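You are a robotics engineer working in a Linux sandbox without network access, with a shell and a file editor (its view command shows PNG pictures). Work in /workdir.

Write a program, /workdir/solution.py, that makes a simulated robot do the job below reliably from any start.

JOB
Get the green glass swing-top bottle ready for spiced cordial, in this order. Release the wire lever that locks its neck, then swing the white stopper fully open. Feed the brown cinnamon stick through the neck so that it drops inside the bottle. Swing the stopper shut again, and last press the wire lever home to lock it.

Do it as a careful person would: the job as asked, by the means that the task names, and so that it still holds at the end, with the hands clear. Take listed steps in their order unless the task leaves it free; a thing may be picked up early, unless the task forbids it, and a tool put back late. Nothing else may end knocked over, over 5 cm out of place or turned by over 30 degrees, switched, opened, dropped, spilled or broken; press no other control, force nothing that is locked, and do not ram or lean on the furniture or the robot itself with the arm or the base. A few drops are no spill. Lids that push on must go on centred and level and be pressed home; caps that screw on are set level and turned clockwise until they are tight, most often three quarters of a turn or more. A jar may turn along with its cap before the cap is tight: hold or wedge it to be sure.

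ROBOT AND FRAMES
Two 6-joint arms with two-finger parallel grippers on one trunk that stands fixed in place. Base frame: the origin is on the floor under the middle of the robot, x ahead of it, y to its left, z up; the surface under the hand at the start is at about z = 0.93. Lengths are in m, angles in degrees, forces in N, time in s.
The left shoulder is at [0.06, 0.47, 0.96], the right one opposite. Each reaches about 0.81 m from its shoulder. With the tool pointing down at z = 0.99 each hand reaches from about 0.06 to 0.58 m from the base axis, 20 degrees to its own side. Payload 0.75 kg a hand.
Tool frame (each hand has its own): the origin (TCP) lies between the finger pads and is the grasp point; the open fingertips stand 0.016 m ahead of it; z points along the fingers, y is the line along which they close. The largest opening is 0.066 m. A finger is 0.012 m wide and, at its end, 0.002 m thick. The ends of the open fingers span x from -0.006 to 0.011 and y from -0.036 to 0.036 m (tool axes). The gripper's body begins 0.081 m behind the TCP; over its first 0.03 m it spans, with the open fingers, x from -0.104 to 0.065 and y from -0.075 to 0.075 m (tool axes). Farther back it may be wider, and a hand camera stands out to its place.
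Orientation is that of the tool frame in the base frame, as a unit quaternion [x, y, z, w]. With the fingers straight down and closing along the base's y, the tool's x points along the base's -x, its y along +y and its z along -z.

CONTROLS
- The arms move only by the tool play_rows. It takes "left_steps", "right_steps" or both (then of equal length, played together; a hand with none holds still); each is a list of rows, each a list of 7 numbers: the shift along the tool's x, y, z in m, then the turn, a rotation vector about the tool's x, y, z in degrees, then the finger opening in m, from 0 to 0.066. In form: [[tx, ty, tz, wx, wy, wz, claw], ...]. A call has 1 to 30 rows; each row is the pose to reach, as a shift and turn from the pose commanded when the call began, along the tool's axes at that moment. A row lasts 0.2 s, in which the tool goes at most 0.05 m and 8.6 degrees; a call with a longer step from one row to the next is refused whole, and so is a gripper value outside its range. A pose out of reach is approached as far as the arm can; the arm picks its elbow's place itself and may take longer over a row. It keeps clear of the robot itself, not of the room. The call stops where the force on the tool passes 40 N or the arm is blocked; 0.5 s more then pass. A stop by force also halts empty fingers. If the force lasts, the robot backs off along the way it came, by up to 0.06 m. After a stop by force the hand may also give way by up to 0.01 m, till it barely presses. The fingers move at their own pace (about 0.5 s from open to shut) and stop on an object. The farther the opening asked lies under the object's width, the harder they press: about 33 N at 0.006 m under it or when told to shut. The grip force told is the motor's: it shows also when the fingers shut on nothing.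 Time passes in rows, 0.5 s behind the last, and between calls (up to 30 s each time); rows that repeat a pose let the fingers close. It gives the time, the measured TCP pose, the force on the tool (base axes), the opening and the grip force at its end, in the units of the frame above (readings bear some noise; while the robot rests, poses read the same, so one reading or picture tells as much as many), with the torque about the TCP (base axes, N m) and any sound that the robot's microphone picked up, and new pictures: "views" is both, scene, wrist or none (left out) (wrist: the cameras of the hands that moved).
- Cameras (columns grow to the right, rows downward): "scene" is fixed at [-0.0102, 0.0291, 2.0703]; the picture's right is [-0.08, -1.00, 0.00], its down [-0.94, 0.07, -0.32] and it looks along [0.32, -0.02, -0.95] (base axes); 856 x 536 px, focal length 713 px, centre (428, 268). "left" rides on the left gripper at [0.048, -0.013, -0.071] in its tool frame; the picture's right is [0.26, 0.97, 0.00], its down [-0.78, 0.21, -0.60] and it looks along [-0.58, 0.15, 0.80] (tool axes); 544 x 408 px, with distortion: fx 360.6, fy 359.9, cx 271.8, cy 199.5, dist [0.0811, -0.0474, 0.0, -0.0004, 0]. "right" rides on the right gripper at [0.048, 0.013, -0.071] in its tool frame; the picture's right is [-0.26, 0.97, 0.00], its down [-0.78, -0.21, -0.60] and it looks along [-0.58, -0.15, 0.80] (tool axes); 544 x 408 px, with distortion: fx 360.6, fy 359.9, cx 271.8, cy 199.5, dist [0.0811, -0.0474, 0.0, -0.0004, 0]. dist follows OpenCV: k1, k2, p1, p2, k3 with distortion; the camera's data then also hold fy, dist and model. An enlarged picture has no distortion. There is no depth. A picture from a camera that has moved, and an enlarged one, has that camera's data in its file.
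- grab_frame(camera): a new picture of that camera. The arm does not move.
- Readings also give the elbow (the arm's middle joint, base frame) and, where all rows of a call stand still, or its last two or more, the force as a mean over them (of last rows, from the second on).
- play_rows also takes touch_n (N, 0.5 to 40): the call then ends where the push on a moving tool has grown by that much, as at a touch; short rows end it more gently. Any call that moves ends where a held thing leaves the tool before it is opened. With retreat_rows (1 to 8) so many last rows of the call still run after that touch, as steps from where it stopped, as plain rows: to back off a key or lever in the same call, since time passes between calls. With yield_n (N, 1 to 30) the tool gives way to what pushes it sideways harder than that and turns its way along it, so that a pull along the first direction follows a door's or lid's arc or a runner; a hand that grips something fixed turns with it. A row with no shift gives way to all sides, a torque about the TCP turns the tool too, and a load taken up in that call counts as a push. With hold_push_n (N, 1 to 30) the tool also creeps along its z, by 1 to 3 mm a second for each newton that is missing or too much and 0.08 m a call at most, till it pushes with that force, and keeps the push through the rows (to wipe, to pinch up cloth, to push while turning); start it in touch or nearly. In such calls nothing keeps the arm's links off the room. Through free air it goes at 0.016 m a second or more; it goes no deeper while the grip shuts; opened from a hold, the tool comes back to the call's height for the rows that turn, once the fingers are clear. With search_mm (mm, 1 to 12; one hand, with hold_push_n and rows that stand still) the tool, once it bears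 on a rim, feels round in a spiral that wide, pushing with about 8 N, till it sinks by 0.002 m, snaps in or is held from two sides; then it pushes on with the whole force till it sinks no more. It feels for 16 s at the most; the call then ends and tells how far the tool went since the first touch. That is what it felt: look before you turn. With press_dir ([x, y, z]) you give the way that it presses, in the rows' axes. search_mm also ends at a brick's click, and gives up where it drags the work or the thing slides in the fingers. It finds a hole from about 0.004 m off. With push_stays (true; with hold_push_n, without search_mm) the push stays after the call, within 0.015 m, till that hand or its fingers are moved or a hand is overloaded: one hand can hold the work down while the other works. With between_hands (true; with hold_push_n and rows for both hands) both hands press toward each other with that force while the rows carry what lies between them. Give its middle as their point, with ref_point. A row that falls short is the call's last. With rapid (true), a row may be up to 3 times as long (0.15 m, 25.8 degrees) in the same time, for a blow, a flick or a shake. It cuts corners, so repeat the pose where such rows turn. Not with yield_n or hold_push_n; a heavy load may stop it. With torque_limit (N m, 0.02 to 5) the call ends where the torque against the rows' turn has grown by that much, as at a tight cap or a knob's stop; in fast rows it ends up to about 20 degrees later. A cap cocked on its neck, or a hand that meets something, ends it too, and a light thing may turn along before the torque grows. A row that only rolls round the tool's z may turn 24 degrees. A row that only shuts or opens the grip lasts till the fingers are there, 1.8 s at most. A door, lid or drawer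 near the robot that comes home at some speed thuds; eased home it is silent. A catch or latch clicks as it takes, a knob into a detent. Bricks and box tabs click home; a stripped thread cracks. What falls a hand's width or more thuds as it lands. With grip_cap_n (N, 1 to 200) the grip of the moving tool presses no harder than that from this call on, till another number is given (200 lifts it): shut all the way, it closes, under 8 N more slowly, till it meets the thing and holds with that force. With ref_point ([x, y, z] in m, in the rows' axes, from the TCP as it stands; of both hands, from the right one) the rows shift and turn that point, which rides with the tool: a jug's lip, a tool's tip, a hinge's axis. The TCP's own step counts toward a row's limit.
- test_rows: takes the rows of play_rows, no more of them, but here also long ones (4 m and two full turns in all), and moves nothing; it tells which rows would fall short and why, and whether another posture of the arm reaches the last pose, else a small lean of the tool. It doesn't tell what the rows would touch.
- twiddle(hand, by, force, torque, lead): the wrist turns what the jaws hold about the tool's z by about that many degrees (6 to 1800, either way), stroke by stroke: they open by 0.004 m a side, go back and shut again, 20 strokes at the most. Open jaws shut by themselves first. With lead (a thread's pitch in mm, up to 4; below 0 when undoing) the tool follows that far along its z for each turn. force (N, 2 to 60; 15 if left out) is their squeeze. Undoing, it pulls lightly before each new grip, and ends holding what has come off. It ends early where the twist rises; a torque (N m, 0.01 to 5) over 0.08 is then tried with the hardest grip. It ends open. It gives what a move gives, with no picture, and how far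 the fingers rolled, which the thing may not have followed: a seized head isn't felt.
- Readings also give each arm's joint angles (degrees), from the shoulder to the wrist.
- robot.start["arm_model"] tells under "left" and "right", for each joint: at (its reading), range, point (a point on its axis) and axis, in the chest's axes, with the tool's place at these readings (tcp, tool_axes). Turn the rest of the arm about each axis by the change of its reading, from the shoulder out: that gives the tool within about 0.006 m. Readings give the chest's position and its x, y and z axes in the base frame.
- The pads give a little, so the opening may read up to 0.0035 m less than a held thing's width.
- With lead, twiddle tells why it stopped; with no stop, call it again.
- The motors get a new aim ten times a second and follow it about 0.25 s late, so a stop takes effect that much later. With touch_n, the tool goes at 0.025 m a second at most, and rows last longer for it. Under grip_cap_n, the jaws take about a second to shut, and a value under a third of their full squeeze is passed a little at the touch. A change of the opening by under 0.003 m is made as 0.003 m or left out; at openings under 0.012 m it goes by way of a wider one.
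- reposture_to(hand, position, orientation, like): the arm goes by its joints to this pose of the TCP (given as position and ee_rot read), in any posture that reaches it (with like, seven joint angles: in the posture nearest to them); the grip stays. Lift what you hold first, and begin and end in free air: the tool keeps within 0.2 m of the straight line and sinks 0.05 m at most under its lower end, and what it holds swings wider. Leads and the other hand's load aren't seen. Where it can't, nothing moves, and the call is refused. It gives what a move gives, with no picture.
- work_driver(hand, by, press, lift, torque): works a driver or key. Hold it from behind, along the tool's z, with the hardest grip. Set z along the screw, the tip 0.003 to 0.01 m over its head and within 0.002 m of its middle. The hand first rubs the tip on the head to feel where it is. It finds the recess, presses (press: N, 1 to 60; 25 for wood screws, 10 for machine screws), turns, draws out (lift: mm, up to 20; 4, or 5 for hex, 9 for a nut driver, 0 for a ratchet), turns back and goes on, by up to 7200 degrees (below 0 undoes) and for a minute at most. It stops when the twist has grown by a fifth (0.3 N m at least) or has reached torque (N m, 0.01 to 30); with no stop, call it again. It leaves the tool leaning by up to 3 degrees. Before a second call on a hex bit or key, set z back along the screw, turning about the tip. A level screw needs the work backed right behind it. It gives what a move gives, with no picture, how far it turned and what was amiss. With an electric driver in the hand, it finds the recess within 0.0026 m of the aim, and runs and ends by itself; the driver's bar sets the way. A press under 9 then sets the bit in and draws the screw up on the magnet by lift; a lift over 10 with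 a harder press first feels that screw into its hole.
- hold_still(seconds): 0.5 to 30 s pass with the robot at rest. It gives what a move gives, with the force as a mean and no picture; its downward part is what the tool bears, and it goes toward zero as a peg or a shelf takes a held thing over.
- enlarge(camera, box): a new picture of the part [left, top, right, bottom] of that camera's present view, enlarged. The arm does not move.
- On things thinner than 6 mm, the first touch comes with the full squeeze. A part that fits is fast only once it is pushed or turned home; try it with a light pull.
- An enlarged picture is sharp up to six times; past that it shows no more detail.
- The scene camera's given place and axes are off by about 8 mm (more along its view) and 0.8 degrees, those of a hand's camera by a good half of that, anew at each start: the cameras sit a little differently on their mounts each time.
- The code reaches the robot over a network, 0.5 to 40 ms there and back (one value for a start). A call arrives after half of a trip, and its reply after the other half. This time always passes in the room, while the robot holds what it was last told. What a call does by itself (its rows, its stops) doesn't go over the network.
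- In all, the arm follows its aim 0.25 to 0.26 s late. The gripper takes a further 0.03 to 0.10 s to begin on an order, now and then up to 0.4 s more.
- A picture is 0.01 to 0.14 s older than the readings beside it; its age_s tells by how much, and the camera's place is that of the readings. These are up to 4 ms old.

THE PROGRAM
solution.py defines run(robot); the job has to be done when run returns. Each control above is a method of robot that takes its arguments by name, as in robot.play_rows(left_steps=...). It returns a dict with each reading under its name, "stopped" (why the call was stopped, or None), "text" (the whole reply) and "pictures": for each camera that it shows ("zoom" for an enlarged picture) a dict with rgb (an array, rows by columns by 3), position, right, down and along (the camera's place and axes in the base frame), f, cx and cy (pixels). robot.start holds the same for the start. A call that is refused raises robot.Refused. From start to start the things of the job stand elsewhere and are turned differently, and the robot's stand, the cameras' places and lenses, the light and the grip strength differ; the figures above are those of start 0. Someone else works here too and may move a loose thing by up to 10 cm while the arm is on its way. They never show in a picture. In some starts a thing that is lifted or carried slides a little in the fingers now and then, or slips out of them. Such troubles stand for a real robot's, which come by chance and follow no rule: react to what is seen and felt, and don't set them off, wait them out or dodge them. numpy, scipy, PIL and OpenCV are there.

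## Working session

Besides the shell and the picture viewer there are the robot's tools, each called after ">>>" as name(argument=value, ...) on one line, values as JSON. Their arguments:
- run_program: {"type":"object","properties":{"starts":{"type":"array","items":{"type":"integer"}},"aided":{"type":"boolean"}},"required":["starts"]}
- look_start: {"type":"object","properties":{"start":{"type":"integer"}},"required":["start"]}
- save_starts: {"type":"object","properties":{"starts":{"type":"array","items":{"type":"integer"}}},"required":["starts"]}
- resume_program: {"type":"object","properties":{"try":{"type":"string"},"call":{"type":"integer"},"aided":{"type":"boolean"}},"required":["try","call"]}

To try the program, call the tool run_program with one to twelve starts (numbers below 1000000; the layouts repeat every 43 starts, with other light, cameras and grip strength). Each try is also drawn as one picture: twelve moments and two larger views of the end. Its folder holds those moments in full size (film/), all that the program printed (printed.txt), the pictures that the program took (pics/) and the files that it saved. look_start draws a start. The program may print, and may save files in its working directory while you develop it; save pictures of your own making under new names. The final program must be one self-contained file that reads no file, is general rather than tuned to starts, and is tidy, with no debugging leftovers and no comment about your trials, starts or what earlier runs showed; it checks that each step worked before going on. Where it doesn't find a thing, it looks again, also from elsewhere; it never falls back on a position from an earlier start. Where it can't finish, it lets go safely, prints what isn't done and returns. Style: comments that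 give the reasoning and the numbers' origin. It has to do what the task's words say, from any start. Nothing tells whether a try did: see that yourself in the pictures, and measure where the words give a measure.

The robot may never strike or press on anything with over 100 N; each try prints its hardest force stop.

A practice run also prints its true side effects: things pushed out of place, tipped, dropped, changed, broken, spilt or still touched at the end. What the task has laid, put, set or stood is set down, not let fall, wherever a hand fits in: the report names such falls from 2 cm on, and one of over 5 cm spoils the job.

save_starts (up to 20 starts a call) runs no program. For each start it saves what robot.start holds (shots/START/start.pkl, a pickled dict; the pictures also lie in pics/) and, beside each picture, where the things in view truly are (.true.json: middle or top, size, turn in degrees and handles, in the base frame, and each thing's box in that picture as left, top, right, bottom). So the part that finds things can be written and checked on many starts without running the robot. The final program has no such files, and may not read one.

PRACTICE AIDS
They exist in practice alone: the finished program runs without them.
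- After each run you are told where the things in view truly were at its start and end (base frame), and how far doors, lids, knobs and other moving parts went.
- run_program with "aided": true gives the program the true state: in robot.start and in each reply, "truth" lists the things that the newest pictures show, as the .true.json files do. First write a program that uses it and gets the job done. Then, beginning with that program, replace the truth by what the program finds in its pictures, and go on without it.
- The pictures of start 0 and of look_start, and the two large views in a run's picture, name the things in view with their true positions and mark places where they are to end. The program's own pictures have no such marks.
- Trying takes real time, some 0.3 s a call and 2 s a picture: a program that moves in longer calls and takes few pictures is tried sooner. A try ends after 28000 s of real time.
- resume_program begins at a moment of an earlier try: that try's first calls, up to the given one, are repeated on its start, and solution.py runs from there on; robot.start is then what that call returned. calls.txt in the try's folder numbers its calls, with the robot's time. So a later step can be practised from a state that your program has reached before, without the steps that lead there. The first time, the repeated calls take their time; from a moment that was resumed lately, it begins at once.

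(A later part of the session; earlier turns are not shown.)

>>> run_program(starts=[5,14,36,0,20,21,25,28,30,33,34,35], aided=true)

```text
start 5: the program ran to its end; ended at 429 s after 274 calls; force stops 0; side effects: none; picture: runs/029_start5/film.png
truly, at the start (base frame, m): apple bottle wire lever middle [0.47, 0.008, 1.107], turned to -0.0 degrees (shut 0.0, open 60.0); apple bottle stopper middle [0.477, 0.024, 1.142], turned to -0.0 degrees (shut 0.0, open 130.0); cinnamon stick middle [0.339, -0.175, 0.934], turned 35.0 degrees; apple bottle middle [0.477, 0.023, 1.032], turned -24.0 degrees; pistachio middle [0.603, 0.485, 0.942], turned -120.0 degrees; pistachio middle [0.603, 0.509, 0.942], turned -100.0 degrees; pistachio middle [0.613, 0.497, 0.941], turned -86.0 degrees; pistachio middle [0.619, 0.474, 0.942], turned -68.0 degrees; pistachio middle [0.617, 0.527, 0.942], turned 174.0 degrees; pistachio middle [0.626, 0.484, 0.941], turned -33.0 degrees; grey bowl middle [0.635, 0.497, 0.962], turned 0.0 degrees; pistachio middle [0.624, 0.516, 0.941], turned -148.0 degrees; pistachio middle [0.634, 0.469, 0.942], turned 30.0 degrees; pistachio middle [0.636, 0.497, 0.941], turned 92.0 degrees; grounds cup middle [0.636, -0.45, 0.967], turned -90.0 degrees; coffee mill middle [0.66, -0.45, 1.011], turned -90.0 degrees
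truly, at the end (base frame, m): apple bottle wire lever middle [0.483, -0.002, 1.107], turned to -0.0 degrees (shut 0.0, open 60.0); apple bottle stopper middle [0.486, 0.015, 1.142], turned to -0.0 degrees (shut 0.0, open 130.0); apple bottle middle [0.486, 0.015, 1.032], turned -11.0 degrees; pistachio middle [0.603, 0.485, 0.942], turned -120.0 degrees; pistachio middle [0.603, 0.509, 0.942], turned -100.0 degrees; pistachio middle [0.613, 0.497, 0.941], turned -86.0 degrees; pistachio middle [0.619, 0.474, 0.942], turned -68.0 degrees; pistachio middle [0.617, 0.527, 0.942], turned 174.0 degrees; pistachio middle [0.626, 0.484, 0.941], turned -33.0 degrees; grey bowl middle [0.635, 0.497, 0.962], turned 0.0 degrees; pistachio middle [0.624, 0.516, 0.941], turned -148.0 degrees; pistachio middle [0.634, 0.469, 0.942], turned 30.0 degrees; pistachio middle [0.636, 0.497, 0.941], turned 92.0 degrees; grounds cup middle [0.636, -0.45, 0.967], turned -90.0 degrees; coffee mill middle [0.66, -0.45, 1.011], turned -90.0 degrees; pistachio middle [0.635, 0.531, 0.943], turned 116.0 degrees
truly, parts that move: apple bottle wire lever turns from 0 (shut) to 60 (open) degrees: -0 at the start, -0 to 60 on the way, -0 at the end; apple bottle stopper turns from 0 (shut) to 130 (open) degrees: -0 at the start, -0 to 130 on the way, -0 at the end; mug wall cupboard flap turns from 0 (shut) to 85 (open) degrees: 0 at the start, 0 to 0 on the way, 0 at the end; baking cabinet top drawer slides from 0 (shut) to 400 (open) mm: 0 at the start, 0 to 0 on the way, 0 at the end; drawer unit top drawer slides from 0 (shut) to 400 (open) mm: 0 at the start, 0 to 0 on the way, 0 at the end; coffee mill crank turns from 0 (shut) to 360 (open) degrees: -0 at the start, -0 to -0 on the way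, -0 at the end
Could not release the wire lever: the lever did not come up.
Done.

start 14: the program ran to its end; ended at 508 s after 336 calls; force stops 0; side effects: none; picture: runs/029_start14/film.png
truly, at the start (base frame, m): apple bottle wire lever middle [0.556, 0.042, 1.107], turned to -0.0 degrees (shut 0.0, open 60.0); apple bottle stopper middle [0.54, 0.049, 1.142], turned to -0.0 degrees (shut 0.0, open 130.0); cinnamon stick middle [0.342, -0.082, 0.934], turned 40.0 degrees; apple bottle middle [0.541, 0.049, 1.032], turned 64.0 degrees; coffee mill crank middle [0.61, -0.456, 1.119], turned to -0.0 degrees (shut 0.0, open 360.0); pistachio middle [0.553, 0.535, 0.942], turned -120.0 degrees; pistachio middle [0.553, 0.559, 0.942], turned -100.0 degrees; pistachio middle [0.569, 0.524, 0.942], turned -68.0 degrees; pistachio middle [0.563, 0.547, 0.941], turned -86.0 degrees; coffee canister middle [0.58, -0.57, 0.97], turned -90.0 degrees; pistachio middle [0.576, 0.534, 0.941], turned -33.0 degrees; grey bowl middle [0.585, 0.547, 0.962], turned 0.0 degrees; pistachio middle [0.567, 0.577, 0.942], turned 174.0 degrees; pistachio middle [0.584, 0.519, 0.942], turned 30.0 degrees; pistachio middle [0.574, 0.566, 0.941], turned -148.0 degrees; coffee mill middle [0.61, -0.4, 1.011], turned -90.0 degrees
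truly, at the end (base frame, m): apple bottle wire lever middle [0.558, 0.035, 1.107], turned to -0.0 degrees (shut 0.0, open 60.0); apple bottle stopper middle [0.542, 0.039, 1.142], turned to 0.1 degrees (shut 0.0, open 130.0); cinnamon stick middle [0.536, 0.044, 0.962], turned 52.0 degrees; apple bottle middle [0.542, 0.039, 1.032], turned 74.0 degrees; coffee mill crank middle [0.61, -0.456, 1.119], turned to -0.0 degrees (shut 0.0, open 360.0); pistachio middle [0.553, 0.535, 0.942], turned -120.0 degrees; pistachio middle [0.553, 0.559, 0.942], turned -100.0 degrees; pistachio middle [0.569, 0.524, 0.942], turned -68.0 degrees; pistachio middle [0.563, 0.547, 0.941], turned -86.0 degrees; pistachio middle [0.576, 0.534, 0.941], turned -33.0 degrees; grey bowl middle [0.585, 0.547, 0.962], turned 0.0 degrees; coffee canister middle [0.58, -0.57, 0.97], turned -90.0 degrees; pistachio middle [0.584, 0.519, 0.942], turned 30.0 degrees; pistachio middle [0.567, 0.577, 0.942], turned 174.0 degrees; pistachio middle [0.574, 0.566, 0.941], turned -148.0 degrees; coffee mill middle [0.61, -0.4, 1.011], turned -90.0 degrees
truly, parts that move: apple bottle wire lever turns from 0 (shut) to 60 (open) degrees: -0 at the start, -0 to 60 on the way, -0 at the end; apple bottle stopper turns from 0 (shut) to 130 (open) degrees: -0 at the start, -0 to 130 on the way, 0.1 at the end; coffee mill crank turns from 0 (shut) to 360 (open) degrees: -0 at the start, -0 to -0 on the way, -0 at the end; mug wall cupboard flap turns from 0 (shut) to 85 (open) degrees: 0 at the start, 0 to 0 on the way, 0 at the end; baking cabinet top drawer slides from 0 (shut) to 400 (open) mm: 0 at the start, 0 to 0 on the way, 0 at the end; drawer unit top drawer slides from 0 (shut) to 400 (open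) mm: 0 at the start, 0 to 0 on the way, 0 at the end; drawer unit third drawer slides from 0 (shut) to 400 (open) mm: 0 at the start, 0 to 0 on the way, 0 at the end
Could not release the wire lever: the right arm cannot reach that far.
Could not release the wire lever: the right arm cannot reach that far.
Done.

start 36: the program ran to its end; ended at 368 s after 249 calls; force stops 0; side effects: swing bottle was pushed out of place; picture: runs/029_start36/film.png
truly, at the start (base frame, m): apple bottle wire lever middle [0.555, -0.042, 1.107], turned to -0.0 degrees (shut 0.0, open 60.0); apple bottle stopper middle [0.539, -0.048, 1.142], turned to -0.0 degrees (shut 0.0, open 130.0); cinnamon stick middle [0.355, -0.072, 0.934], turned 57.0 degrees; apple bottle middle [0.54, -0.048, 1.032], turned 113.0 degrees; pistachio middle [0.613, 0.497, 0.941], turned -86.0 degrees; pistachio middle [0.619, 0.474, 0.942], turned -68.0 degrees; pistachio middle [0.617, 0.527, 0.942], turned 174.0 degrees; pistachio middle [0.626, 0.484, 0.941], turned -33.0 degrees; grey bowl middle [0.635, 0.497, 0.962], turned 0.0 degrees; pistachio middle [0.624, 0.516, 0.941], turned -148.0 degrees; pistachio middle [0.634, 0.469, 0.942], turned 30.0 degrees; pistachio middle [0.636, 0.497, 0.941], turned 92.0 degrees; grounds cup middle [0.636, -0.45, 0.967], turned -90.0 degrees; coffee mill middle [0.66, -0.45, 1.011], turned -90.0 degrees; pistachio middle [0.635, 0.531, 0.943], turned 116.0 degrees; pistachio middle [0.644, 0.483, 0.942], turned 19.0 degrees
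truly, at the end (base frame, m): apple bottle wire lever middle [0.401, 0.05, 1.114], turned to 21.6 degrees (shut 0.0, open 60.0); apple bottle stopper middle [0.412, 0.068, 1.142], turned to -0.0 degrees (shut 0.0, open 130.0); cinnamon stick middle [0.355, -0.072, 0.934], turned 57.0 degrees; apple bottle middle [0.412, 0.067, 1.032], turned -32.0 degrees; coffee mill crank middle [0.66, -0.506, 1.119], turned to -0.0 degrees (shut 0.0, open 360.0); pistachio middle [0.613, 0.497, 0.941], turned -86.0 degrees; pistachio middle [0.619, 0.474, 0.942], turned -68.0 degrees; pistachio middle [0.617, 0.527, 0.942], turned 174.0 degrees; pistachio middle [0.626, 0.484, 0.941], turned -33.0 degrees; grey bowl middle [0.635, 0.497, 0.962], turned 0.0 degrees; pistachio middle [0.624, 0.516, 0.941], turned -148.0 degrees; pistachio middle [0.634, 0.469, 0.942], turned 30.0 degrees; grounds cup middle [0.636, -0.45, 0.967], turned -90.0 degrees; coffee mill middle [0.66, -0.45, 1.011], turned -90.0 degrees; pistachio middle [0.636, 0.497, 0.941], turned 92.0 degrees; pistachio middle [0.635, 0.531, 0.943], turned 116.0 degrees
truly, parts that move: apple bottle wire lever turns from 0 (shut) to 60 (open) degrees: -0 at the start, -0 to 21.8 on the way, 21.6 at the end; apple bottle stopper turns from 0 (shut) to 130 (open) degrees: -0 at the start, -0 to -0 on the way, -0 at the end; baking cabinet top drawer slides from 0 (shut) to 400 (open) mm: 0 at the start, 0 to 0 on the way, 0 at the end; drawer unit top drawer slides from 0 (shut) to 400 (open) mm: 0 at the start, 0 to 0 on the way, 0 at the end; coffee mill crank turns from 0 (shut) to 360 (open) degrees: -0 at the start, -0 to -0 on the way, -0 at the end
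Could not release the wire lever: the bottle was not seen where it should be.
Could not release the wire lever: the bottle was not seen where it should be.
Could not release the wire lever: the bottle was not seen where it should be.
Could not release the wire lever: the bottle was not seen where it should be.
Could not release the wire lever: the bottle was not seen where it should be.
Could not release the wire lever: the bottle was not seen where it should be.
Not done: release the wire lever; swing the stopper open; drop the cinnamon stick into the bottle; swing the stopper shut; press the wire lever home; put the bottle back.

start 0: the program ran to its end; ended at 462 s after 286 calls; force stops 0; side effects: none; picture: runs/029_start0/film.png
truly, at the start (base frame, m): apple bottle wire lever middle [0.337, -0.028, 1.107], turned to -0.0 degrees (shut 0.0, open 60.0); apple bottle stopper middle [0.354, -0.032, 1.142], turned to -0.0 degrees (shut 0.0, open 130.0); cinnamon stick middle [0.425, -0.225, 0.934], turned 40.0 degrees; apple bottle middle [0.353, -0.032, 1.032], turned -103.0 degrees; coffee mill crank middle [0.66, -0.506, 1.119], turned to -0.0 degrees (shut 0.0, open 360.0); pistachio middle [0.603, 0.485, 0.942], turned -120.0 degrees; pistachio middle [0.603, 0.509, 0.942], turned -100.0 degrees; pistachio middle [0.613, 0.497, 0.941], turned -86.0 degrees; pistachio middle [0.619, 0.474, 0.942], turned -68.0 degrees; pistachio middle [0.617, 0.527, 0.942], turned 174.0 degrees; pistachio middle [0.626, 0.484, 0.941], turned -33.0 degrees; grey bowl middle [0.635, 0.497, 0.962], turned 0.0 degrees; pistachio middle [0.624, 0.516, 0.941], turned -148.0 degrees; pistachio middle [0.634, 0.469, 0.942], turned 30.0 degrees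; pistachio middle [0.636, 0.497, 0.941], turned 92.0 degrees; pistachio middle [0.635, 0.531, 0.943], turned 116.0 degrees
truly, at the end (base frame, m): apple bottle wire lever middle [0.34, -0.033, 1.107], turned to -0.0 degrees (shut 0.0, open 60.0); apple bottle stopper middle [0.357, -0.037, 1.142], turned to -0.0 degrees (shut 0.0, open 130.0); cinnamon stick middle [0.345, -0.042, 0.969], turned -148.0 degrees; apple bottle middle [0.357, -0.037, 1.032], turned -103.0 degrees; coffee mill crank middle [0.66, -0.506, 1.119], turned to -0.0 degrees (shut 0.0, open 360.0); pistachio middle [0.603, 0.485, 0.942], turned -120.0 degrees; pistachio middle [0.603, 0.509, 0.942], turned -100.0 degrees; pistachio middle [0.613, 0.497, 0.941], turned -86.0 degrees; pistachio middle [0.619, 0.474, 0.942], turned -68.0 degrees; pistachio middle [0.617, 0.527, 0.942], turned 174.0 degrees; pistachio middle [0.626, 0.484, 0.941], turned -33.0 degrees; grey bowl middle [0.635, 0.497, 0.962], turned 0.0 degrees; pistachio middle [0.624, 0.516, 0.941], turned -148.0 degrees; pistachio middle [0.634, 0.469, 0.942], turned 30.0 degrees; pistachio middle [0.636, 0.497, 0.941], turned 92.0 degrees; grounds cup middle [0.636, -0.45, 0.967], turned -90.0 degrees
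truly, parts that move: apple bottle wire lever turns from 0 (shut) to 60 (open) degrees: -0 at the start, -0 to 60 on the way, -0 at the end; apple bottle stopper turns from 0 (shut) to 130 (open) degrees: -0 at the start, -0 to 130 on the way, -0 at the end; coffee mill crank turns from 0 (shut) to 360 (open) degrees: -0 at the start, -0 to -0 on the way, -0 at the end; baking cabinet top drawer slides from 0 (shut) to 400 (open) mm: 0 at the start, 0 to 0 on the way, 0 at the end; drawer unit top drawer slides from 0 (shut) to 400 (open) mm: 0 at the start, 0 to 0 on the way, 0 at the end; mug wall cupboard flap turns from 0 (shut) to 85 (open) degrees: 0 at the start, 0 to 0 on the way, 0 at the end
Done.

start 20: the program ran to its end; ended at 371 s after 231 calls; force stops 0; side effects: none; picture: runs/029_start20/film.png
truly, at the start (base frame, m): apple bottle wire lever middle [0.348, 0.072, 1.107], turned to -0.0 degrees (shut 0.0, open 60.0); apple bottle stopper middle [0.356, 0.087, 1.142], turned to -0.0 degrees (shut 0.0, open 130.0); cinnamon stick middle [0.343, -0.163, 0.934], turned -141.0 degrees; apple bottle middle [0.356, 0.086, 1.032], turned -30.0 degrees; coffee mill crank middle [0.66, -0.556, 1.119], turned to -0.0 degrees (shut 0.0, open 360.0); pistachio middle [0.603, 0.459, 0.942], turned -100.0 degrees; pistachio middle [0.603, 0.435, 0.942], turned -120.0 degrees; pistachio middle [0.613, 0.447, 0.941], turned -86.0 degrees; pistachio middle [0.617, 0.477, 0.942], turned 174.0 degrees; pistachio middle [0.619, 0.424, 0.942], turned -68.0 degrees; pistachio middle [0.624, 0.466, 0.941], turned -148.0 degrees; grey bowl middle [0.635, 0.447, 0.962], turned 0.0 degrees; pistachio middle [0.626, 0.434, 0.941], turned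 -33.0 degrees; pistachio middle [0.635, 0.481, 0.943], turned 116.0 degrees; pistachio middle [0.636, 0.447, 0.941], turned 92.0 degrees; pistachio middle [0.634, 0.419, 0.942], turned 30.0 degrees
truly, at the end (base frame, m): apple bottle wire lever middle [0.344, 0.068, 1.107], turned to -0.0 degrees (shut 0.0, open 60.0); apple bottle stopper middle [0.353, 0.083, 1.142], turned to -0.0 degrees (shut 0.0, open 130.0); cinnamon stick middle [0.358, 0.086, 0.961], turned 38.0 degrees; apple bottle middle [0.352, 0.082, 1.032], turned -30.0 degrees; coffee mill crank middle [0.66, -0.556, 1.119], turned to -0.0 degrees (shut 0.0, open 360.0); pistachio middle [0.603, 0.459, 0.942], turned -100.0 degrees; pistachio middle [0.603, 0.435, 0.942], turned -120.0 degrees; pistachio middle [0.613, 0.447, 0.941], turned -86.0 degrees; pistachio middle [0.617, 0.477, 0.942], turned 174.0 degrees; pistachio middle [0.619, 0.424, 0.942], turned -68.0 degrees; pistachio middle [0.624, 0.466, 0.941], turned -148.0 degrees; grey bowl middle [0.635, 0.447, 0.962], turned 0.0 degrees; pistachio middle [0.626, 0.434, 0.941], turned -33.0 degrees; pistachio middle [0.635, 0.481, 0.943], turned 116.0 degrees; pistachio middle [0.636, 0.447, 0.941], turned 92.0 degrees; pistachio middle [0.634, 0.419, 0.942], turned 30.0 degrees
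truly, parts that move: apple bottle wire lever turns from 0 (shut) to 60 (open) degrees: -0 at the start, -0 to 60 on the way, -0 at the end; apple bottle stopper turns from 0 (shut) to 130 (open) degrees: -0 at the start, -0 to 130 on the way, -0 at the end; coffee mill crank turns from 0 (shut) to 360 (open) degrees: -0 at the start, -0 to -0 on the way, -0 at the end; drawer unit top drawer slides from 0 (shut) to 400 (open) mm: 0 at the start, 0 to 0 on the way, 0 at the end; baking cabinet top drawer slides from 0 (shut) to 400 (open) mm: 0 at the start, 0 to 0 on the way, 0 at the end; drawer unit third drawer slides from 0 (shut) to 400 (open) mm: 0 at the start, 0 to 0 on the way, 0 at the end
Done.

start 21: the program ran to its end; ended at 493 s after 307 calls; force stops 0; side effects: none; picture: runs/029_start21/film.png
truly, at the start (base frame, m): apple bottle wire lever middle [0.436, 0.014, 1.107], turned to -0.0 degrees (shut 0.0, open 60.0); apple bottle stopper middle [0.451, 0.005, 1.142], turned to -0.0 degrees (shut 0.0, open 130.0); cinnamon stick middle [0.427, -0.273, 0.934], turned 149.0 degrees; apple bottle middle [0.45, 0.005, 1.032], turned -124.0 degrees; pistachio middle [0.653, 0.485, 0.942], turned -120.0 degrees; coffee mill crank middle [0.71, -0.506, 1.119], turned to -0.0 degrees (shut 0.0, open 360.0); pistachio middle [0.653, 0.509, 0.942], turned -100.0 degrees; pistachio middle [0.663, 0.497, 0.941], turned -86.0 degrees; pistachio middle [0.669, 0.474, 0.942], turned -68.0 degrees; pistachio middle [0.667, 0.527, 0.942], turned 174.0 degrees; pistachio middle [0.676, 0.484, 0.941], turned -33.0 degrees; pistachio middle [0.674, 0.516, 0.941], turned -148.0 degrees; grey bowl middle [0.685, 0.497, 0.962], turned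 0.0 degrees; pistachio middle [0.684, 0.469, 0.942], turned 30.0 degrees; pistachio middle [0.686, 0.497, 0.941], turned 92.0 degrees; pistachio middle [0.685, 0.531, 0.943], turned 116.0 degrees
truly, at the end (base frame, m): apple bottle wire lever middle [0.446, 0.028, 1.107], turned to -0.0 degrees (shut 0.0, open 60.0); apple bottle stopper middle [0.457, 0.015, 1.142], turned to -0.0 degrees (shut 0.0, open 130.0); cinnamon stick middle [0.464, 0.007, 0.968], turned 5.0 degrees; apple bottle middle [0.456, 0.016, 1.032], turned -140.0 degrees; pistachio middle [0.653, 0.485, 0.942], turned -120.0 degrees; coffee mill crank middle [0.71, -0.506, 1.119], turned to -0.0 degrees (shut 0.0, open 360.0); pistachio middle [0.653, 0.509, 0.942], turned -100.0 degrees; pistachio middle [0.663, 0.497, 0.941], turned -86.0 degrees; pistachio middle [0.669, 0.474, 0.942], turned -68.0 degrees; pistachio middle [0.667, 0.527, 0.942], turned 174.0 degrees; pistachio middle [0.676, 0.484, 0.941], turned -33.0 degrees; pistachio middle [0.674, 0.516, 0.941], turned -148.0 degrees; grey bowl middle [0.685, 0.497, 0.962], turned 0.0 degrees; pistachio middle [0.684, 0.469, 0.942], turned 30.0 degrees; pistachio middle [0.686, 0.497, 0.941], turned 92.0 degrees; pistachio middle [0.685, 0.531, 0.943], turned 116.0 degrees
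truly, parts that move: apple bottle wire lever turns from 0 (shut) to 60 (open) degrees: -0 at the start, -0 to 60 on the way, -0 at the end; apple bottle stopper turns from 0 (shut) to 130 (open) degrees: -0 at the start, -0 to 130 on the way, -0 at the end; coffee mill crank turns from 0 (shut) to 360 (open) degrees: -0 at the start, -0 to -0 on the way, -0 at the end; drawer unit top drawer slides from 0 (shut) to 400 (open) mm: 0 at the start, 0 to 0 on the way, 0 at the end; baking cabinet top drawer slides from 0 (shut) to 400 (open) mm: 0 at the start, 0 to 0 on the way, 0 at the end
Done.

start 25: the program ran to its end; ended at 360 s after 239 calls; force stops 0; side effects: none; picture: runs/029_start25/film.png
truly, at the start (base frame, m): apple bottle wire lever middle [0.47, 0.041, 1.107], turned to -0.0 degrees (shut 0.0, open 60.0); apple bottle stopper middle [0.453, 0.046, 1.142], turned to -0.0 degrees (shut 0.0, open 130.0); cinnamon stick middle [0.424, -0.174, 0.934], turned -140.0 degrees; apple bottle middle [0.454, 0.046, 1.032], turned 73.0 degrees; pistachio middle [0.603, 0.409, 0.942], turned -100.0 degrees; pistachio middle [0.603, 0.385, 0.942], turned -120.0 degrees; pistachio middle [0.617, 0.427, 0.942], turned 174.0 degrees; dip bowl middle [0.605, 0.595, 0.96], turned 0.0 degrees; pistachio middle [0.613, 0.397, 0.941], turned -86.0 degrees; pistachio middle [0.624, 0.416, 0.941], turned -148.0 degrees; pistachio middle [0.619, 0.374, 0.942], turned -68.0 degrees; grey bowl middle [0.635, 0.397, 0.962], turned 0.0 degrees; pistachio middle [0.635, 0.431, 0.943], turned 116.0 degrees; pistachio middle [0.626, 0.384, 0.941], turned -33.0 degrees; pistachio middle [0.636, 0.397, 0.941], turned 92.0 degrees; grounds cup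 middle [0.636, -0.55, 0.967], turned -90.0 degrees
truly, at the end (base frame, m): apple bottle wire lever middle [0.476, 0.036, 1.107], turned to -0.0 degrees (shut 0.0, open 60.0); apple bottle stopper middle [0.46, 0.041, 1.142], turned to -0.0 degrees (shut 0.0, open 130.0); cinnamon stick middle [0.452, 0.049, 0.967], turned 163.0 degrees; apple bottle middle [0.46, 0.041, 1.032], turned 73.0 degrees; pistachio middle [0.603, 0.409, 0.942], turned -100.0 degrees; pistachio middle [0.603, 0.385, 0.942], turned -120.0 degrees; pistachio middle [0.617, 0.427, 0.942], turned 174.0 degrees; dip bowl middle [0.605, 0.595, 0.96], turned 0.0 degrees; pistachio middle [0.613, 0.397, 0.941], turned -86.0 degrees; pistachio middle [0.624, 0.416, 0.941], turned -148.0 degrees; pistachio middle [0.619, 0.374, 0.942], turned -68.0 degrees; grey bowl middle [0.635, 0.397, 0.962], turned 0.0 degrees; pistachio middle [0.635, 0.431, 0.943], turned 116.0 degrees; pistachio middle [0.626, 0.384, 0.941], turned -33.0 degrees; pistachio middle [0.636, 0.397, 0.941], turned 92.0 degrees; grounds cup middle [0.636, -0.55, 0.967], turned -90.0 degrees
truly, parts that move: apple bottle wire lever turns from 0 (shut) to 60 (open) degrees: -0 at the start, -0 to 60 on the way, -0 at the end; apple bottle stopper turns from 0 (shut) to 130 (open) degrees: -0 at the start, -0 to 130 on the way, -0 at the end; drawer unit top drawer slides from 0 (shut) to 400 (open) mm: 0 at the start, 0 to 0 on the way, 0 at the end; coffee mill crank turns from 0 (shut) to 360 (open) degrees: -0 at the start, -0 to -0 on the way, -0 at the end; drawer unit third drawer slides from 0 (shut) to 400 (open) mm: 0 at the start, 0 to 0 on the way, 0 at the end
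Done.

start 28: the program ran to its end; ended at 474 s after 302 calls; force stops 0; side effects: none; picture: runs/029_start28/film.png
truly, at the start (base frame, m): apple bottle wire lever middle [0.471, 0.08, 1.107], turned to -0.0 degrees (shut 0.0, open 60.0); apple bottle stopper middle [0.488, 0.077, 1.142], turned to -0.0 degrees (shut 0.0, open 130.0); cinnamon stick middle [0.558, -0.228, 0.934], turned 116.0 degrees; apple bottle middle [0.487, 0.077, 1.032], turned -101.0 degrees; pistachio middle [0.603, 0.409, 0.942], turned -100.0 degrees; pistachio middle [0.603, 0.385, 0.942], turned -120.0 degrees; pistachio middle [0.617, 0.427, 0.942], turned 174.0 degrees; dip bowl middle [0.605, 0.595, 0.96], turned 0.0 degrees; pistachio middle [0.613, 0.397, 0.941], turned -86.0 degrees; pistachio middle [0.624, 0.416, 0.941], turned -148.0 degrees; pistachio middle [0.619, 0.374, 0.942], turned -68.0 degrees; grey bowl middle [0.635, 0.397, 0.962], turned 0.0 degrees; pistachio middle [0.635, 0.431, 0.943], turned 116.0 degrees; pistachio middle [0.626, 0.384, 0.941], turned -33.0 degrees; pistachio middle [0.636, 0.397, 0.941], turned 92.0 degrees; grounds cup middle [0.636, -0.55, 0.967], turned -90.0 degrees
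truly, at the end (base frame, m): apple bottle wire lever middle [0.475, 0.076, 1.107], turned to -0.0 degrees (shut 0.0, open 60.0); apple bottle stopper middle [0.492, 0.073, 1.142], turned to -0.0 degrees (shut 0.0, open 130.0); cinnamon stick middle [0.495, 0.062, 0.969], turned 114.0 degrees; apple bottle middle [0.491, 0.073, 1.032], turned -101.0 degrees; pistachio middle [0.603, 0.409, 0.942], turned -100.0 degrees; pistachio middle [0.603, 0.385, 0.942], turned -120.0 degrees; pistachio middle [0.617, 0.427, 0.942], turned 174.0 degrees; pistachio middle [0.613, 0.397, 0.941], turned -86.0 degrees; dip bowl middle [0.605, 0.595, 0.96], turned 0.0 degrees; pistachio middle [0.624, 0.416, 0.941], turned -148.0 degrees; pistachio middle [0.619, 0.374, 0.942], turned -68.0 degrees; grey bowl middle [0.635, 0.397, 0.962], turned 0.0 degrees; pistachio middle [0.635, 0.431, 0.943], turned 116.0 degrees; pistachio middle [0.626, 0.384, 0.941], turned -33.0 degrees; pistachio middle [0.636, 0.397, 0.941], turned 92.0 degrees; grounds cup middle [0.636, -0.55, 0.967], turned -90.0 degrees
truly, parts that move: apple bottle wire lever turns from 0 (shut) to 60 (open) degrees: -0 at the start, -0 to 60 on the way, -0 at the end; apple bottle stopper turns from 0 (shut) to 130 (open) degrees: -0 at the start, -0 to 130 on the way, -0 at the end; drawer unit top drawer slides from 0 (shut) to 400 (open) mm: 0 at the start, 0 to 0 on the way, 0 at the end; coffee mill crank turns from 0 (shut) to 360 (open) degrees: -0 at the start, -0 to -0 on the way, -0 at the end
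Done.

start 30: the program ran to its end; ended at 442 s after 276 calls; force stops 0; side effects: none; picture: runs/029_start30/film.png
truly, at the start (base frame, m): apple bottle wire lever middle [0.506, 0.14, 1.107], turned to -0.0 degrees (shut 0.0, open 60.0); apple bottle stopper middle [0.51, 0.123, 1.142], turned to -0.0 degrees (shut 0.0, open 130.0); cinnamon stick middle [0.433, -0.23, 0.934], turned 62.0 degrees; apple bottle middle [0.51, 0.124, 1.032], turned -164.0 degrees; coffee mill crank middle [0.71, -0.506, 1.119], turned to -0.0 degrees (shut 0.0, open 360.0); pistachio middle [0.653, 0.485, 0.942], turned -120.0 degrees; pistachio middle [0.653, 0.509, 0.942], turned -100.0 degrees; pistachio middle [0.663, 0.497, 0.941], turned -86.0 degrees; pistachio middle [0.669, 0.474, 0.942], turned -68.0 degrees; pistachio middle [0.667, 0.527, 0.942], turned 174.0 degrees; pistachio middle [0.676, 0.484, 0.941], turned -33.0 degrees; pistachio middle [0.674, 0.516, 0.941], turned -148.0 degrees; grey bowl middle [0.685, 0.497, 0.962], turned 0.0 degrees; pistachio middle [0.684, 0.469, 0.942], turned 30.0 degrees; pistachio middle [0.686, 0.497, 0.941], turned 92.0 degrees; pistachio middle [0.685, 0.531, 0.943], turned 116.0 degrees
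truly, at the end (base frame, m): apple bottle wire lever middle [0.512, 0.14, 1.107], turned to -0.0 degrees (shut 0.0, open 60.0); apple bottle stopper middle [0.516, 0.123, 1.142], turned to -0.0 degrees (shut 0.0, open 130.0); cinnamon stick middle [0.521, 0.134, 0.968], turned 165.0 degrees; apple bottle middle [0.516, 0.124, 1.032], turned -166.0 degrees; coffee mill crank middle [0.71, -0.506, 1.119], turned to -0.0 degrees (shut 0.0, open 360.0); pistachio middle [0.653, 0.485, 0.942], turned -120.0 degrees; pistachio middle [0.653, 0.509, 0.942], turned -100.0 degrees; pistachio middle [0.663, 0.497, 0.941], turned -86.0 degrees; pistachio middle [0.669, 0.474, 0.942], turned -68.0 degrees; pistachio middle [0.667, 0.527, 0.942], turned 174.0 degrees; pistachio middle [0.676, 0.484, 0.941], turned -33.0 degrees; pistachio middle [0.674, 0.516, 0.941], turned -148.0 degrees; grey bowl middle [0.685, 0.497, 0.962], turned 0.0 degrees; pistachio middle [0.684, 0.469, 0.942], turned 30.0 degrees; pistachio middle [0.686, 0.497, 0.941], turned 92.0 degrees; pistachio middle [0.685, 0.531, 0.943], turned 116.0 degrees
truly, parts that move: apple bottle wire lever turns from 0 (shut) to 60 (open) degrees: -0 at the start, -0 to 60 on the way, -0 at the end; apple bottle stopper turns from 0 (shut) to 130 (open) degrees: -0 at the start, -0 to 130 on the way, -0 at the end; coffee mill crank turns from 0 (shut) to 360 (open) degrees: -0 at the start, -0 to -0 on the way, -0 at the end; drawer unit top drawer slides from 0 (shut) to 400 (open) mm: 0 at the start, 0 to 0 on the way, 0 at the end; baking cabinet top drawer slides from 0 (shut) to 400 (open) mm: 0 at the start, 0 to 0 on the way, 0 at the end; coffee maker switch turns from 0 (shut) to 24 (open) degrees: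 -0 at the start, -0 to -0 on the way, -0 at the end
Done.

start 33: the program ran to its end; ended at 368 s after 228 calls; force stops 0; side effects: none; picture: runs/029_start33/film.png
truly, at the start (base frame, m): apple bottle wire lever middle [0.393, 0.109, 1.107], turned to -0.0 degrees (shut 0.0, open 60.0); apple bottle stopper middle [0.384, 0.094, 1.142], turned to -0.0 degrees (shut 0.0, open 130.0); cinnamon stick middle [0.404, -0.189, 0.934], turned -79.0 degrees; apple bottle middle [0.384, 0.095, 1.032], turned 147.0 degrees; coffee mill crank middle [0.66, -0.506, 1.119], turned to -0.0 degrees (shut 0.0, open 360.0); pistachio middle [0.603, 0.485, 0.942], turned -120.0 degrees; pistachio middle [0.603, 0.509, 0.942], turned -100.0 degrees; pistachio middle [0.613, 0.497, 0.941], turned -86.0 degrees; pistachio middle [0.619, 0.474, 0.942], turned -68.0 degrees; pistachio middle [0.617, 0.527, 0.942], turned 174.0 degrees; pistachio middle [0.626, 0.484, 0.941], turned -33.0 degrees; grey bowl middle [0.635, 0.497, 0.962], turned 0.0 degrees; pistachio middle [0.624, 0.516, 0.941], turned -148.0 degrees; pistachio middle [0.634, 0.469, 0.942], turned 30.0 degrees; pistachio middle [0.636, 0.497, 0.941], turned 92.0 degrees; grounds cup middle [0.636, -0.45, 0.967], turned -90.0 degrees
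truly, at the end (base frame, m): apple bottle wire lever middle [0.399, 0.104, 1.107], turned to -0.0 degrees (shut 0.0, open 60.0); apple bottle stopper middle [0.39, 0.089, 1.142], turned to -0.0 degrees (shut 0.0, open 130.0); cinnamon stick middle [0.39, 0.091, 0.969], turned 94.0 degrees; apple bottle middle [0.39, 0.09, 1.032], turned 149.0 degrees; coffee mill crank middle [0.66, -0.506, 1.119], turned to -0.0 degrees (shut 0.0, open 360.0); pistachio middle [0.603, 0.485, 0.942], turned -120.0 degrees; pistachio middle [0.603, 0.509, 0.942], turned -100.0 degrees; pistachio middle [0.613, 0.497, 0.941], turned -86.0 degrees; pistachio middle [0.619, 0.474, 0.942], turned -68.0 degrees; pistachio middle [0.617, 0.527, 0.942], turned 174.0 degrees; pistachio middle [0.626, 0.484, 0.941], turned -33.0 degrees; grey bowl middle [0.635, 0.497, 0.962], turned 0.0 degrees; pistachio middle [0.624, 0.516, 0.941], turned -148.0 degrees; pistachio middle [0.634, 0.469, 0.942], turned 30.0 degrees; pistachio middle [0.636, 0.497, 0.941], turned 92.0 degrees; grounds cup middle [0.636, -0.45, 0.967], turned -90.0 degrees
truly, parts that move: apple bottle wire lever turns from 0 (shut) to 60 (open) degrees: -0 at the start, -0 to 60 on the way, -0 at the end; apple bottle stopper turns from 0 (shut) to 130 (open) degrees: -0 at the start, -0 to 130 on the way, -0 at the end; coffee mill crank turns from 0 (shut) to 360 (open) degrees: -0 at the start, -0 to -0 on the way, -0 at the end; mug wall cupboard flap turns from 0 (shut) to 85 (open) degrees: 0 at the start, 0 to 0 on the way, 0 at the end; baking cabinet top drawer slides from 0 (shut) to 400 (open) mm: 0 at the start, 0 to 0 on the way, 0 at the end; drawer unit top drawer slides from 0 (shut) to 400 (open) mm: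 0 at the start, 0 to 0 on the way, 0 at the end
Done.

start 34: the program ran to its end; ended at 423 s after 264 calls; force stops 0; side effects: none; picture: runs/029_start34/film.png
truly, at the start (base frame, m): apple bottle wire lever middle [0.511, 0.07, 1.107], turned to -0.0 degrees (shut 0.0, open 60.0); apple bottle stopper middle [0.51, 0.087, 1.142], turned to -0.0 degrees (shut 0.0, open 130.0); cinnamon stick middle [0.331, -0.269, 0.934], turned 51.0 degrees; apple bottle middle [0.51, 0.086, 1.032], turned 4.0 degrees; pistachio middle [0.603, 0.459, 0.942], turned -100.0 degrees; coffee mill crank middle [0.66, -0.556, 1.119], turned to -0.0 degrees (shut 0.0, open 360.0); pistachio middle [0.603, 0.435, 0.942], turned -120.0 degrees; pistachio middle [0.613, 0.447, 0.941], turned -86.0 degrees; pistachio middle [0.617, 0.477, 0.942], turned 174.0 degrees; pistachio middle [0.619, 0.424, 0.942], turned -68.0 degrees; pistachio middle [0.624, 0.466, 0.941], turned -148.0 degrees; grey bowl middle [0.635, 0.447, 0.962], turned 0.0 degrees; pistachio middle [0.626, 0.434, 0.941], turned -33.0 degrees; pistachio middle [0.635, 0.481, 0.943], turned 116.0 degrees; pistachio middle [0.636, 0.447, 0.941], turned 92.0 degrees; pistachio middle [0.634, 0.419, 0.942], turned 30.0 degrees
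truly, at the end (base frame, m): apple bottle wire lever middle [0.512, 0.061, 1.107], turned to -0.0 degrees (shut 0.0, open 60.0); apple bottle stopper middle [0.513, 0.079, 1.142], turned to -0.0 degrees (shut 0.0, open 130.0); cinnamon stick middle [0.516, 0.086, 0.968], turned -123.0 degrees; apple bottle middle [0.513, 0.078, 1.032], turned -1.0 degrees; pistachio middle [0.603, 0.459, 0.942], turned -100.0 degrees; coffee mill crank middle [0.66, -0.556, 1.119], turned to -0.0 degrees (shut 0.0, open 360.0); pistachio middle [0.603, 0.435, 0.942], turned -120.0 degrees; pistachio middle [0.613, 0.447, 0.941], turned -86.0 degrees; pistachio middle [0.617, 0.477, 0.942], turned 174.0 degrees; pistachio middle [0.619, 0.424, 0.942], turned -68.0 degrees; pistachio middle [0.624, 0.466, 0.941], turned -148.0 degrees; grey bowl middle [0.635, 0.447, 0.962], turned 0.0 degrees; pistachio middle [0.626, 0.434, 0.941], turned -33.0 degrees; pistachio middle [0.635, 0.481, 0.943], turned 116.0 degrees; pistachio middle [0.636, 0.447, 0.941], turned 92.0 degrees; pistachio middle [0.634, 0.419, 0.942], turned 30.0 degrees
truly, parts that move: apple bottle wire lever turns from 0 (shut) to 60 (open) degrees: -0 at the start, -0 to 60 on the way, -0 at the end; apple bottle stopper turns from 0 (shut) to 130 (open) degrees: -0 at the start, -0 to 130 on the way, -0 at the end; coffee mill crank turns from 0 (shut) to 360 (open) degrees: -0 at the start, -0 to -0 on the way, -0 at the end; drawer unit top drawer slides from 0 (shut) to 400 (open) mm: 0 at the start, 0 to 0 on the way, 0 at the end; baking cabinet top drawer slides from 0 (shut) to 400 (open) mm: 0 at the start, 0 to 0 on the way, 0 at the end
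Could not release the wire lever: the lever did not come up.
Done.

start 35: the program ran to its end; ended at 490 s after 304 calls; force stops 0; side effects: none; picture: runs/029_start35/film.png
truly, at the start (base frame, m): apple bottle wire lever middle [0.473, 0.122, 1.107], turned to -0.0 degrees (shut 0.0, open 60.0); apple bottle stopper middle [0.491, 0.122, 1.142], turned to -0.0 degrees (shut 0.0, open 130.0); cinnamon stick middle [0.332, -0.238, 0.934], turned 68.0 degrees; apple bottle middle [0.49, 0.122, 1.032], turned -90.0 degrees; pistachio middle [0.603, 0.485, 0.942], turned -120.0 degrees; pistachio middle [0.603, 0.509, 0.942], turned -100.0 degrees; pistachio middle [0.613, 0.497, 0.941], turned -86.0 degrees; pistachio middle [0.619, 0.474, 0.942], turned -68.0 degrees; pistachio middle [0.617, 0.527, 0.942], turned 174.0 degrees; pistachio middle [0.626, 0.484, 0.941], turned -33.0 degrees; grey bowl middle [0.635, 0.497, 0.962], turned 0.0 degrees; pistachio middle [0.624, 0.516, 0.941], turned -148.0 degrees; pistachio middle [0.634, 0.469, 0.942], turned 30.0 degrees; pistachio middle [0.636, 0.497, 0.941], turned 92.0 degrees; pistachio middle [0.635, 0.531, 0.943], turned 116.0 degrees; grounds cup middle [0.636, -0.45, 0.967], turned -90.0 degrees
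truly, at the end (base frame, m): apple bottle wire lever middle [0.468, 0.124, 1.107], turned to -0.0 degrees (shut 0.0, open 60.0); apple bottle stopper middle [0.485, 0.123, 1.142], turned to -0.0 degrees (shut 0.0, open 130.0); cinnamon stick middle [0.479, 0.133, 0.968], turned -151.0 degrees; apple bottle middle [0.485, 0.123, 1.032], turned -96.0 degrees; pistachio middle [0.603, 0.485, 0.942], turned -120.0 degrees; pistachio middle [0.603, 0.509, 0.942], turned -100.0 degrees; pistachio middle [0.613, 0.497, 0.941], turned -86.0 degrees; pistachio middle [0.619, 0.474, 0.942], turned -68.0 degrees; pistachio middle [0.617, 0.527, 0.942], turned 174.0 degrees; pistachio middle [0.626, 0.484, 0.941], turned -33.0 degrees; grey bowl middle [0.635, 0.497, 0.962], turned 0.0 degrees; pistachio middle [0.624, 0.516, 0.941], turned -148.0 degrees; pistachio middle [0.634, 0.469, 0.942], turned 30.0 degrees; pistachio middle [0.636, 0.497, 0.941], turned 92.0 degrees; grounds cup middle [0.636, -0.45, 0.967], turned -90.0 degrees; coffee mill middle [0.66, -0.45, 1.011], turned -90.0 degrees
truly, parts that move: apple bottle wire lever turns from 0 (shut) to 60 (open) degrees: -0 at the start, -0 to 60 on the way, -0 at the end; apple bottle stopper turns from 0 (shut) to 130 (open) degrees: -0 at the start, -0 to 130 on the way, -0 at the end; baking cabinet top drawer slides from 0 (shut) to 400 (open) mm: 0 at the start, 0 to 0 on the way, 0 at the end; mug wall cupboard flap turns from 0 (shut) to 85 (open) degrees: 0 at the start, 0 to 0 on the way, 0 at the end; drawer unit top drawer slides from 0 (shut) to 400 (open) mm: 0 at the start, 0 to 0 on the way, 0 at the end; coffee mill crank turns from 0 (shut) to 360 (open) degrees: -0 at the start, -0 to -0 on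 the way, -0 at the end
Could not drop the cinnamon stick into the bottle: the stick was not seen where it should be.
Done.
```

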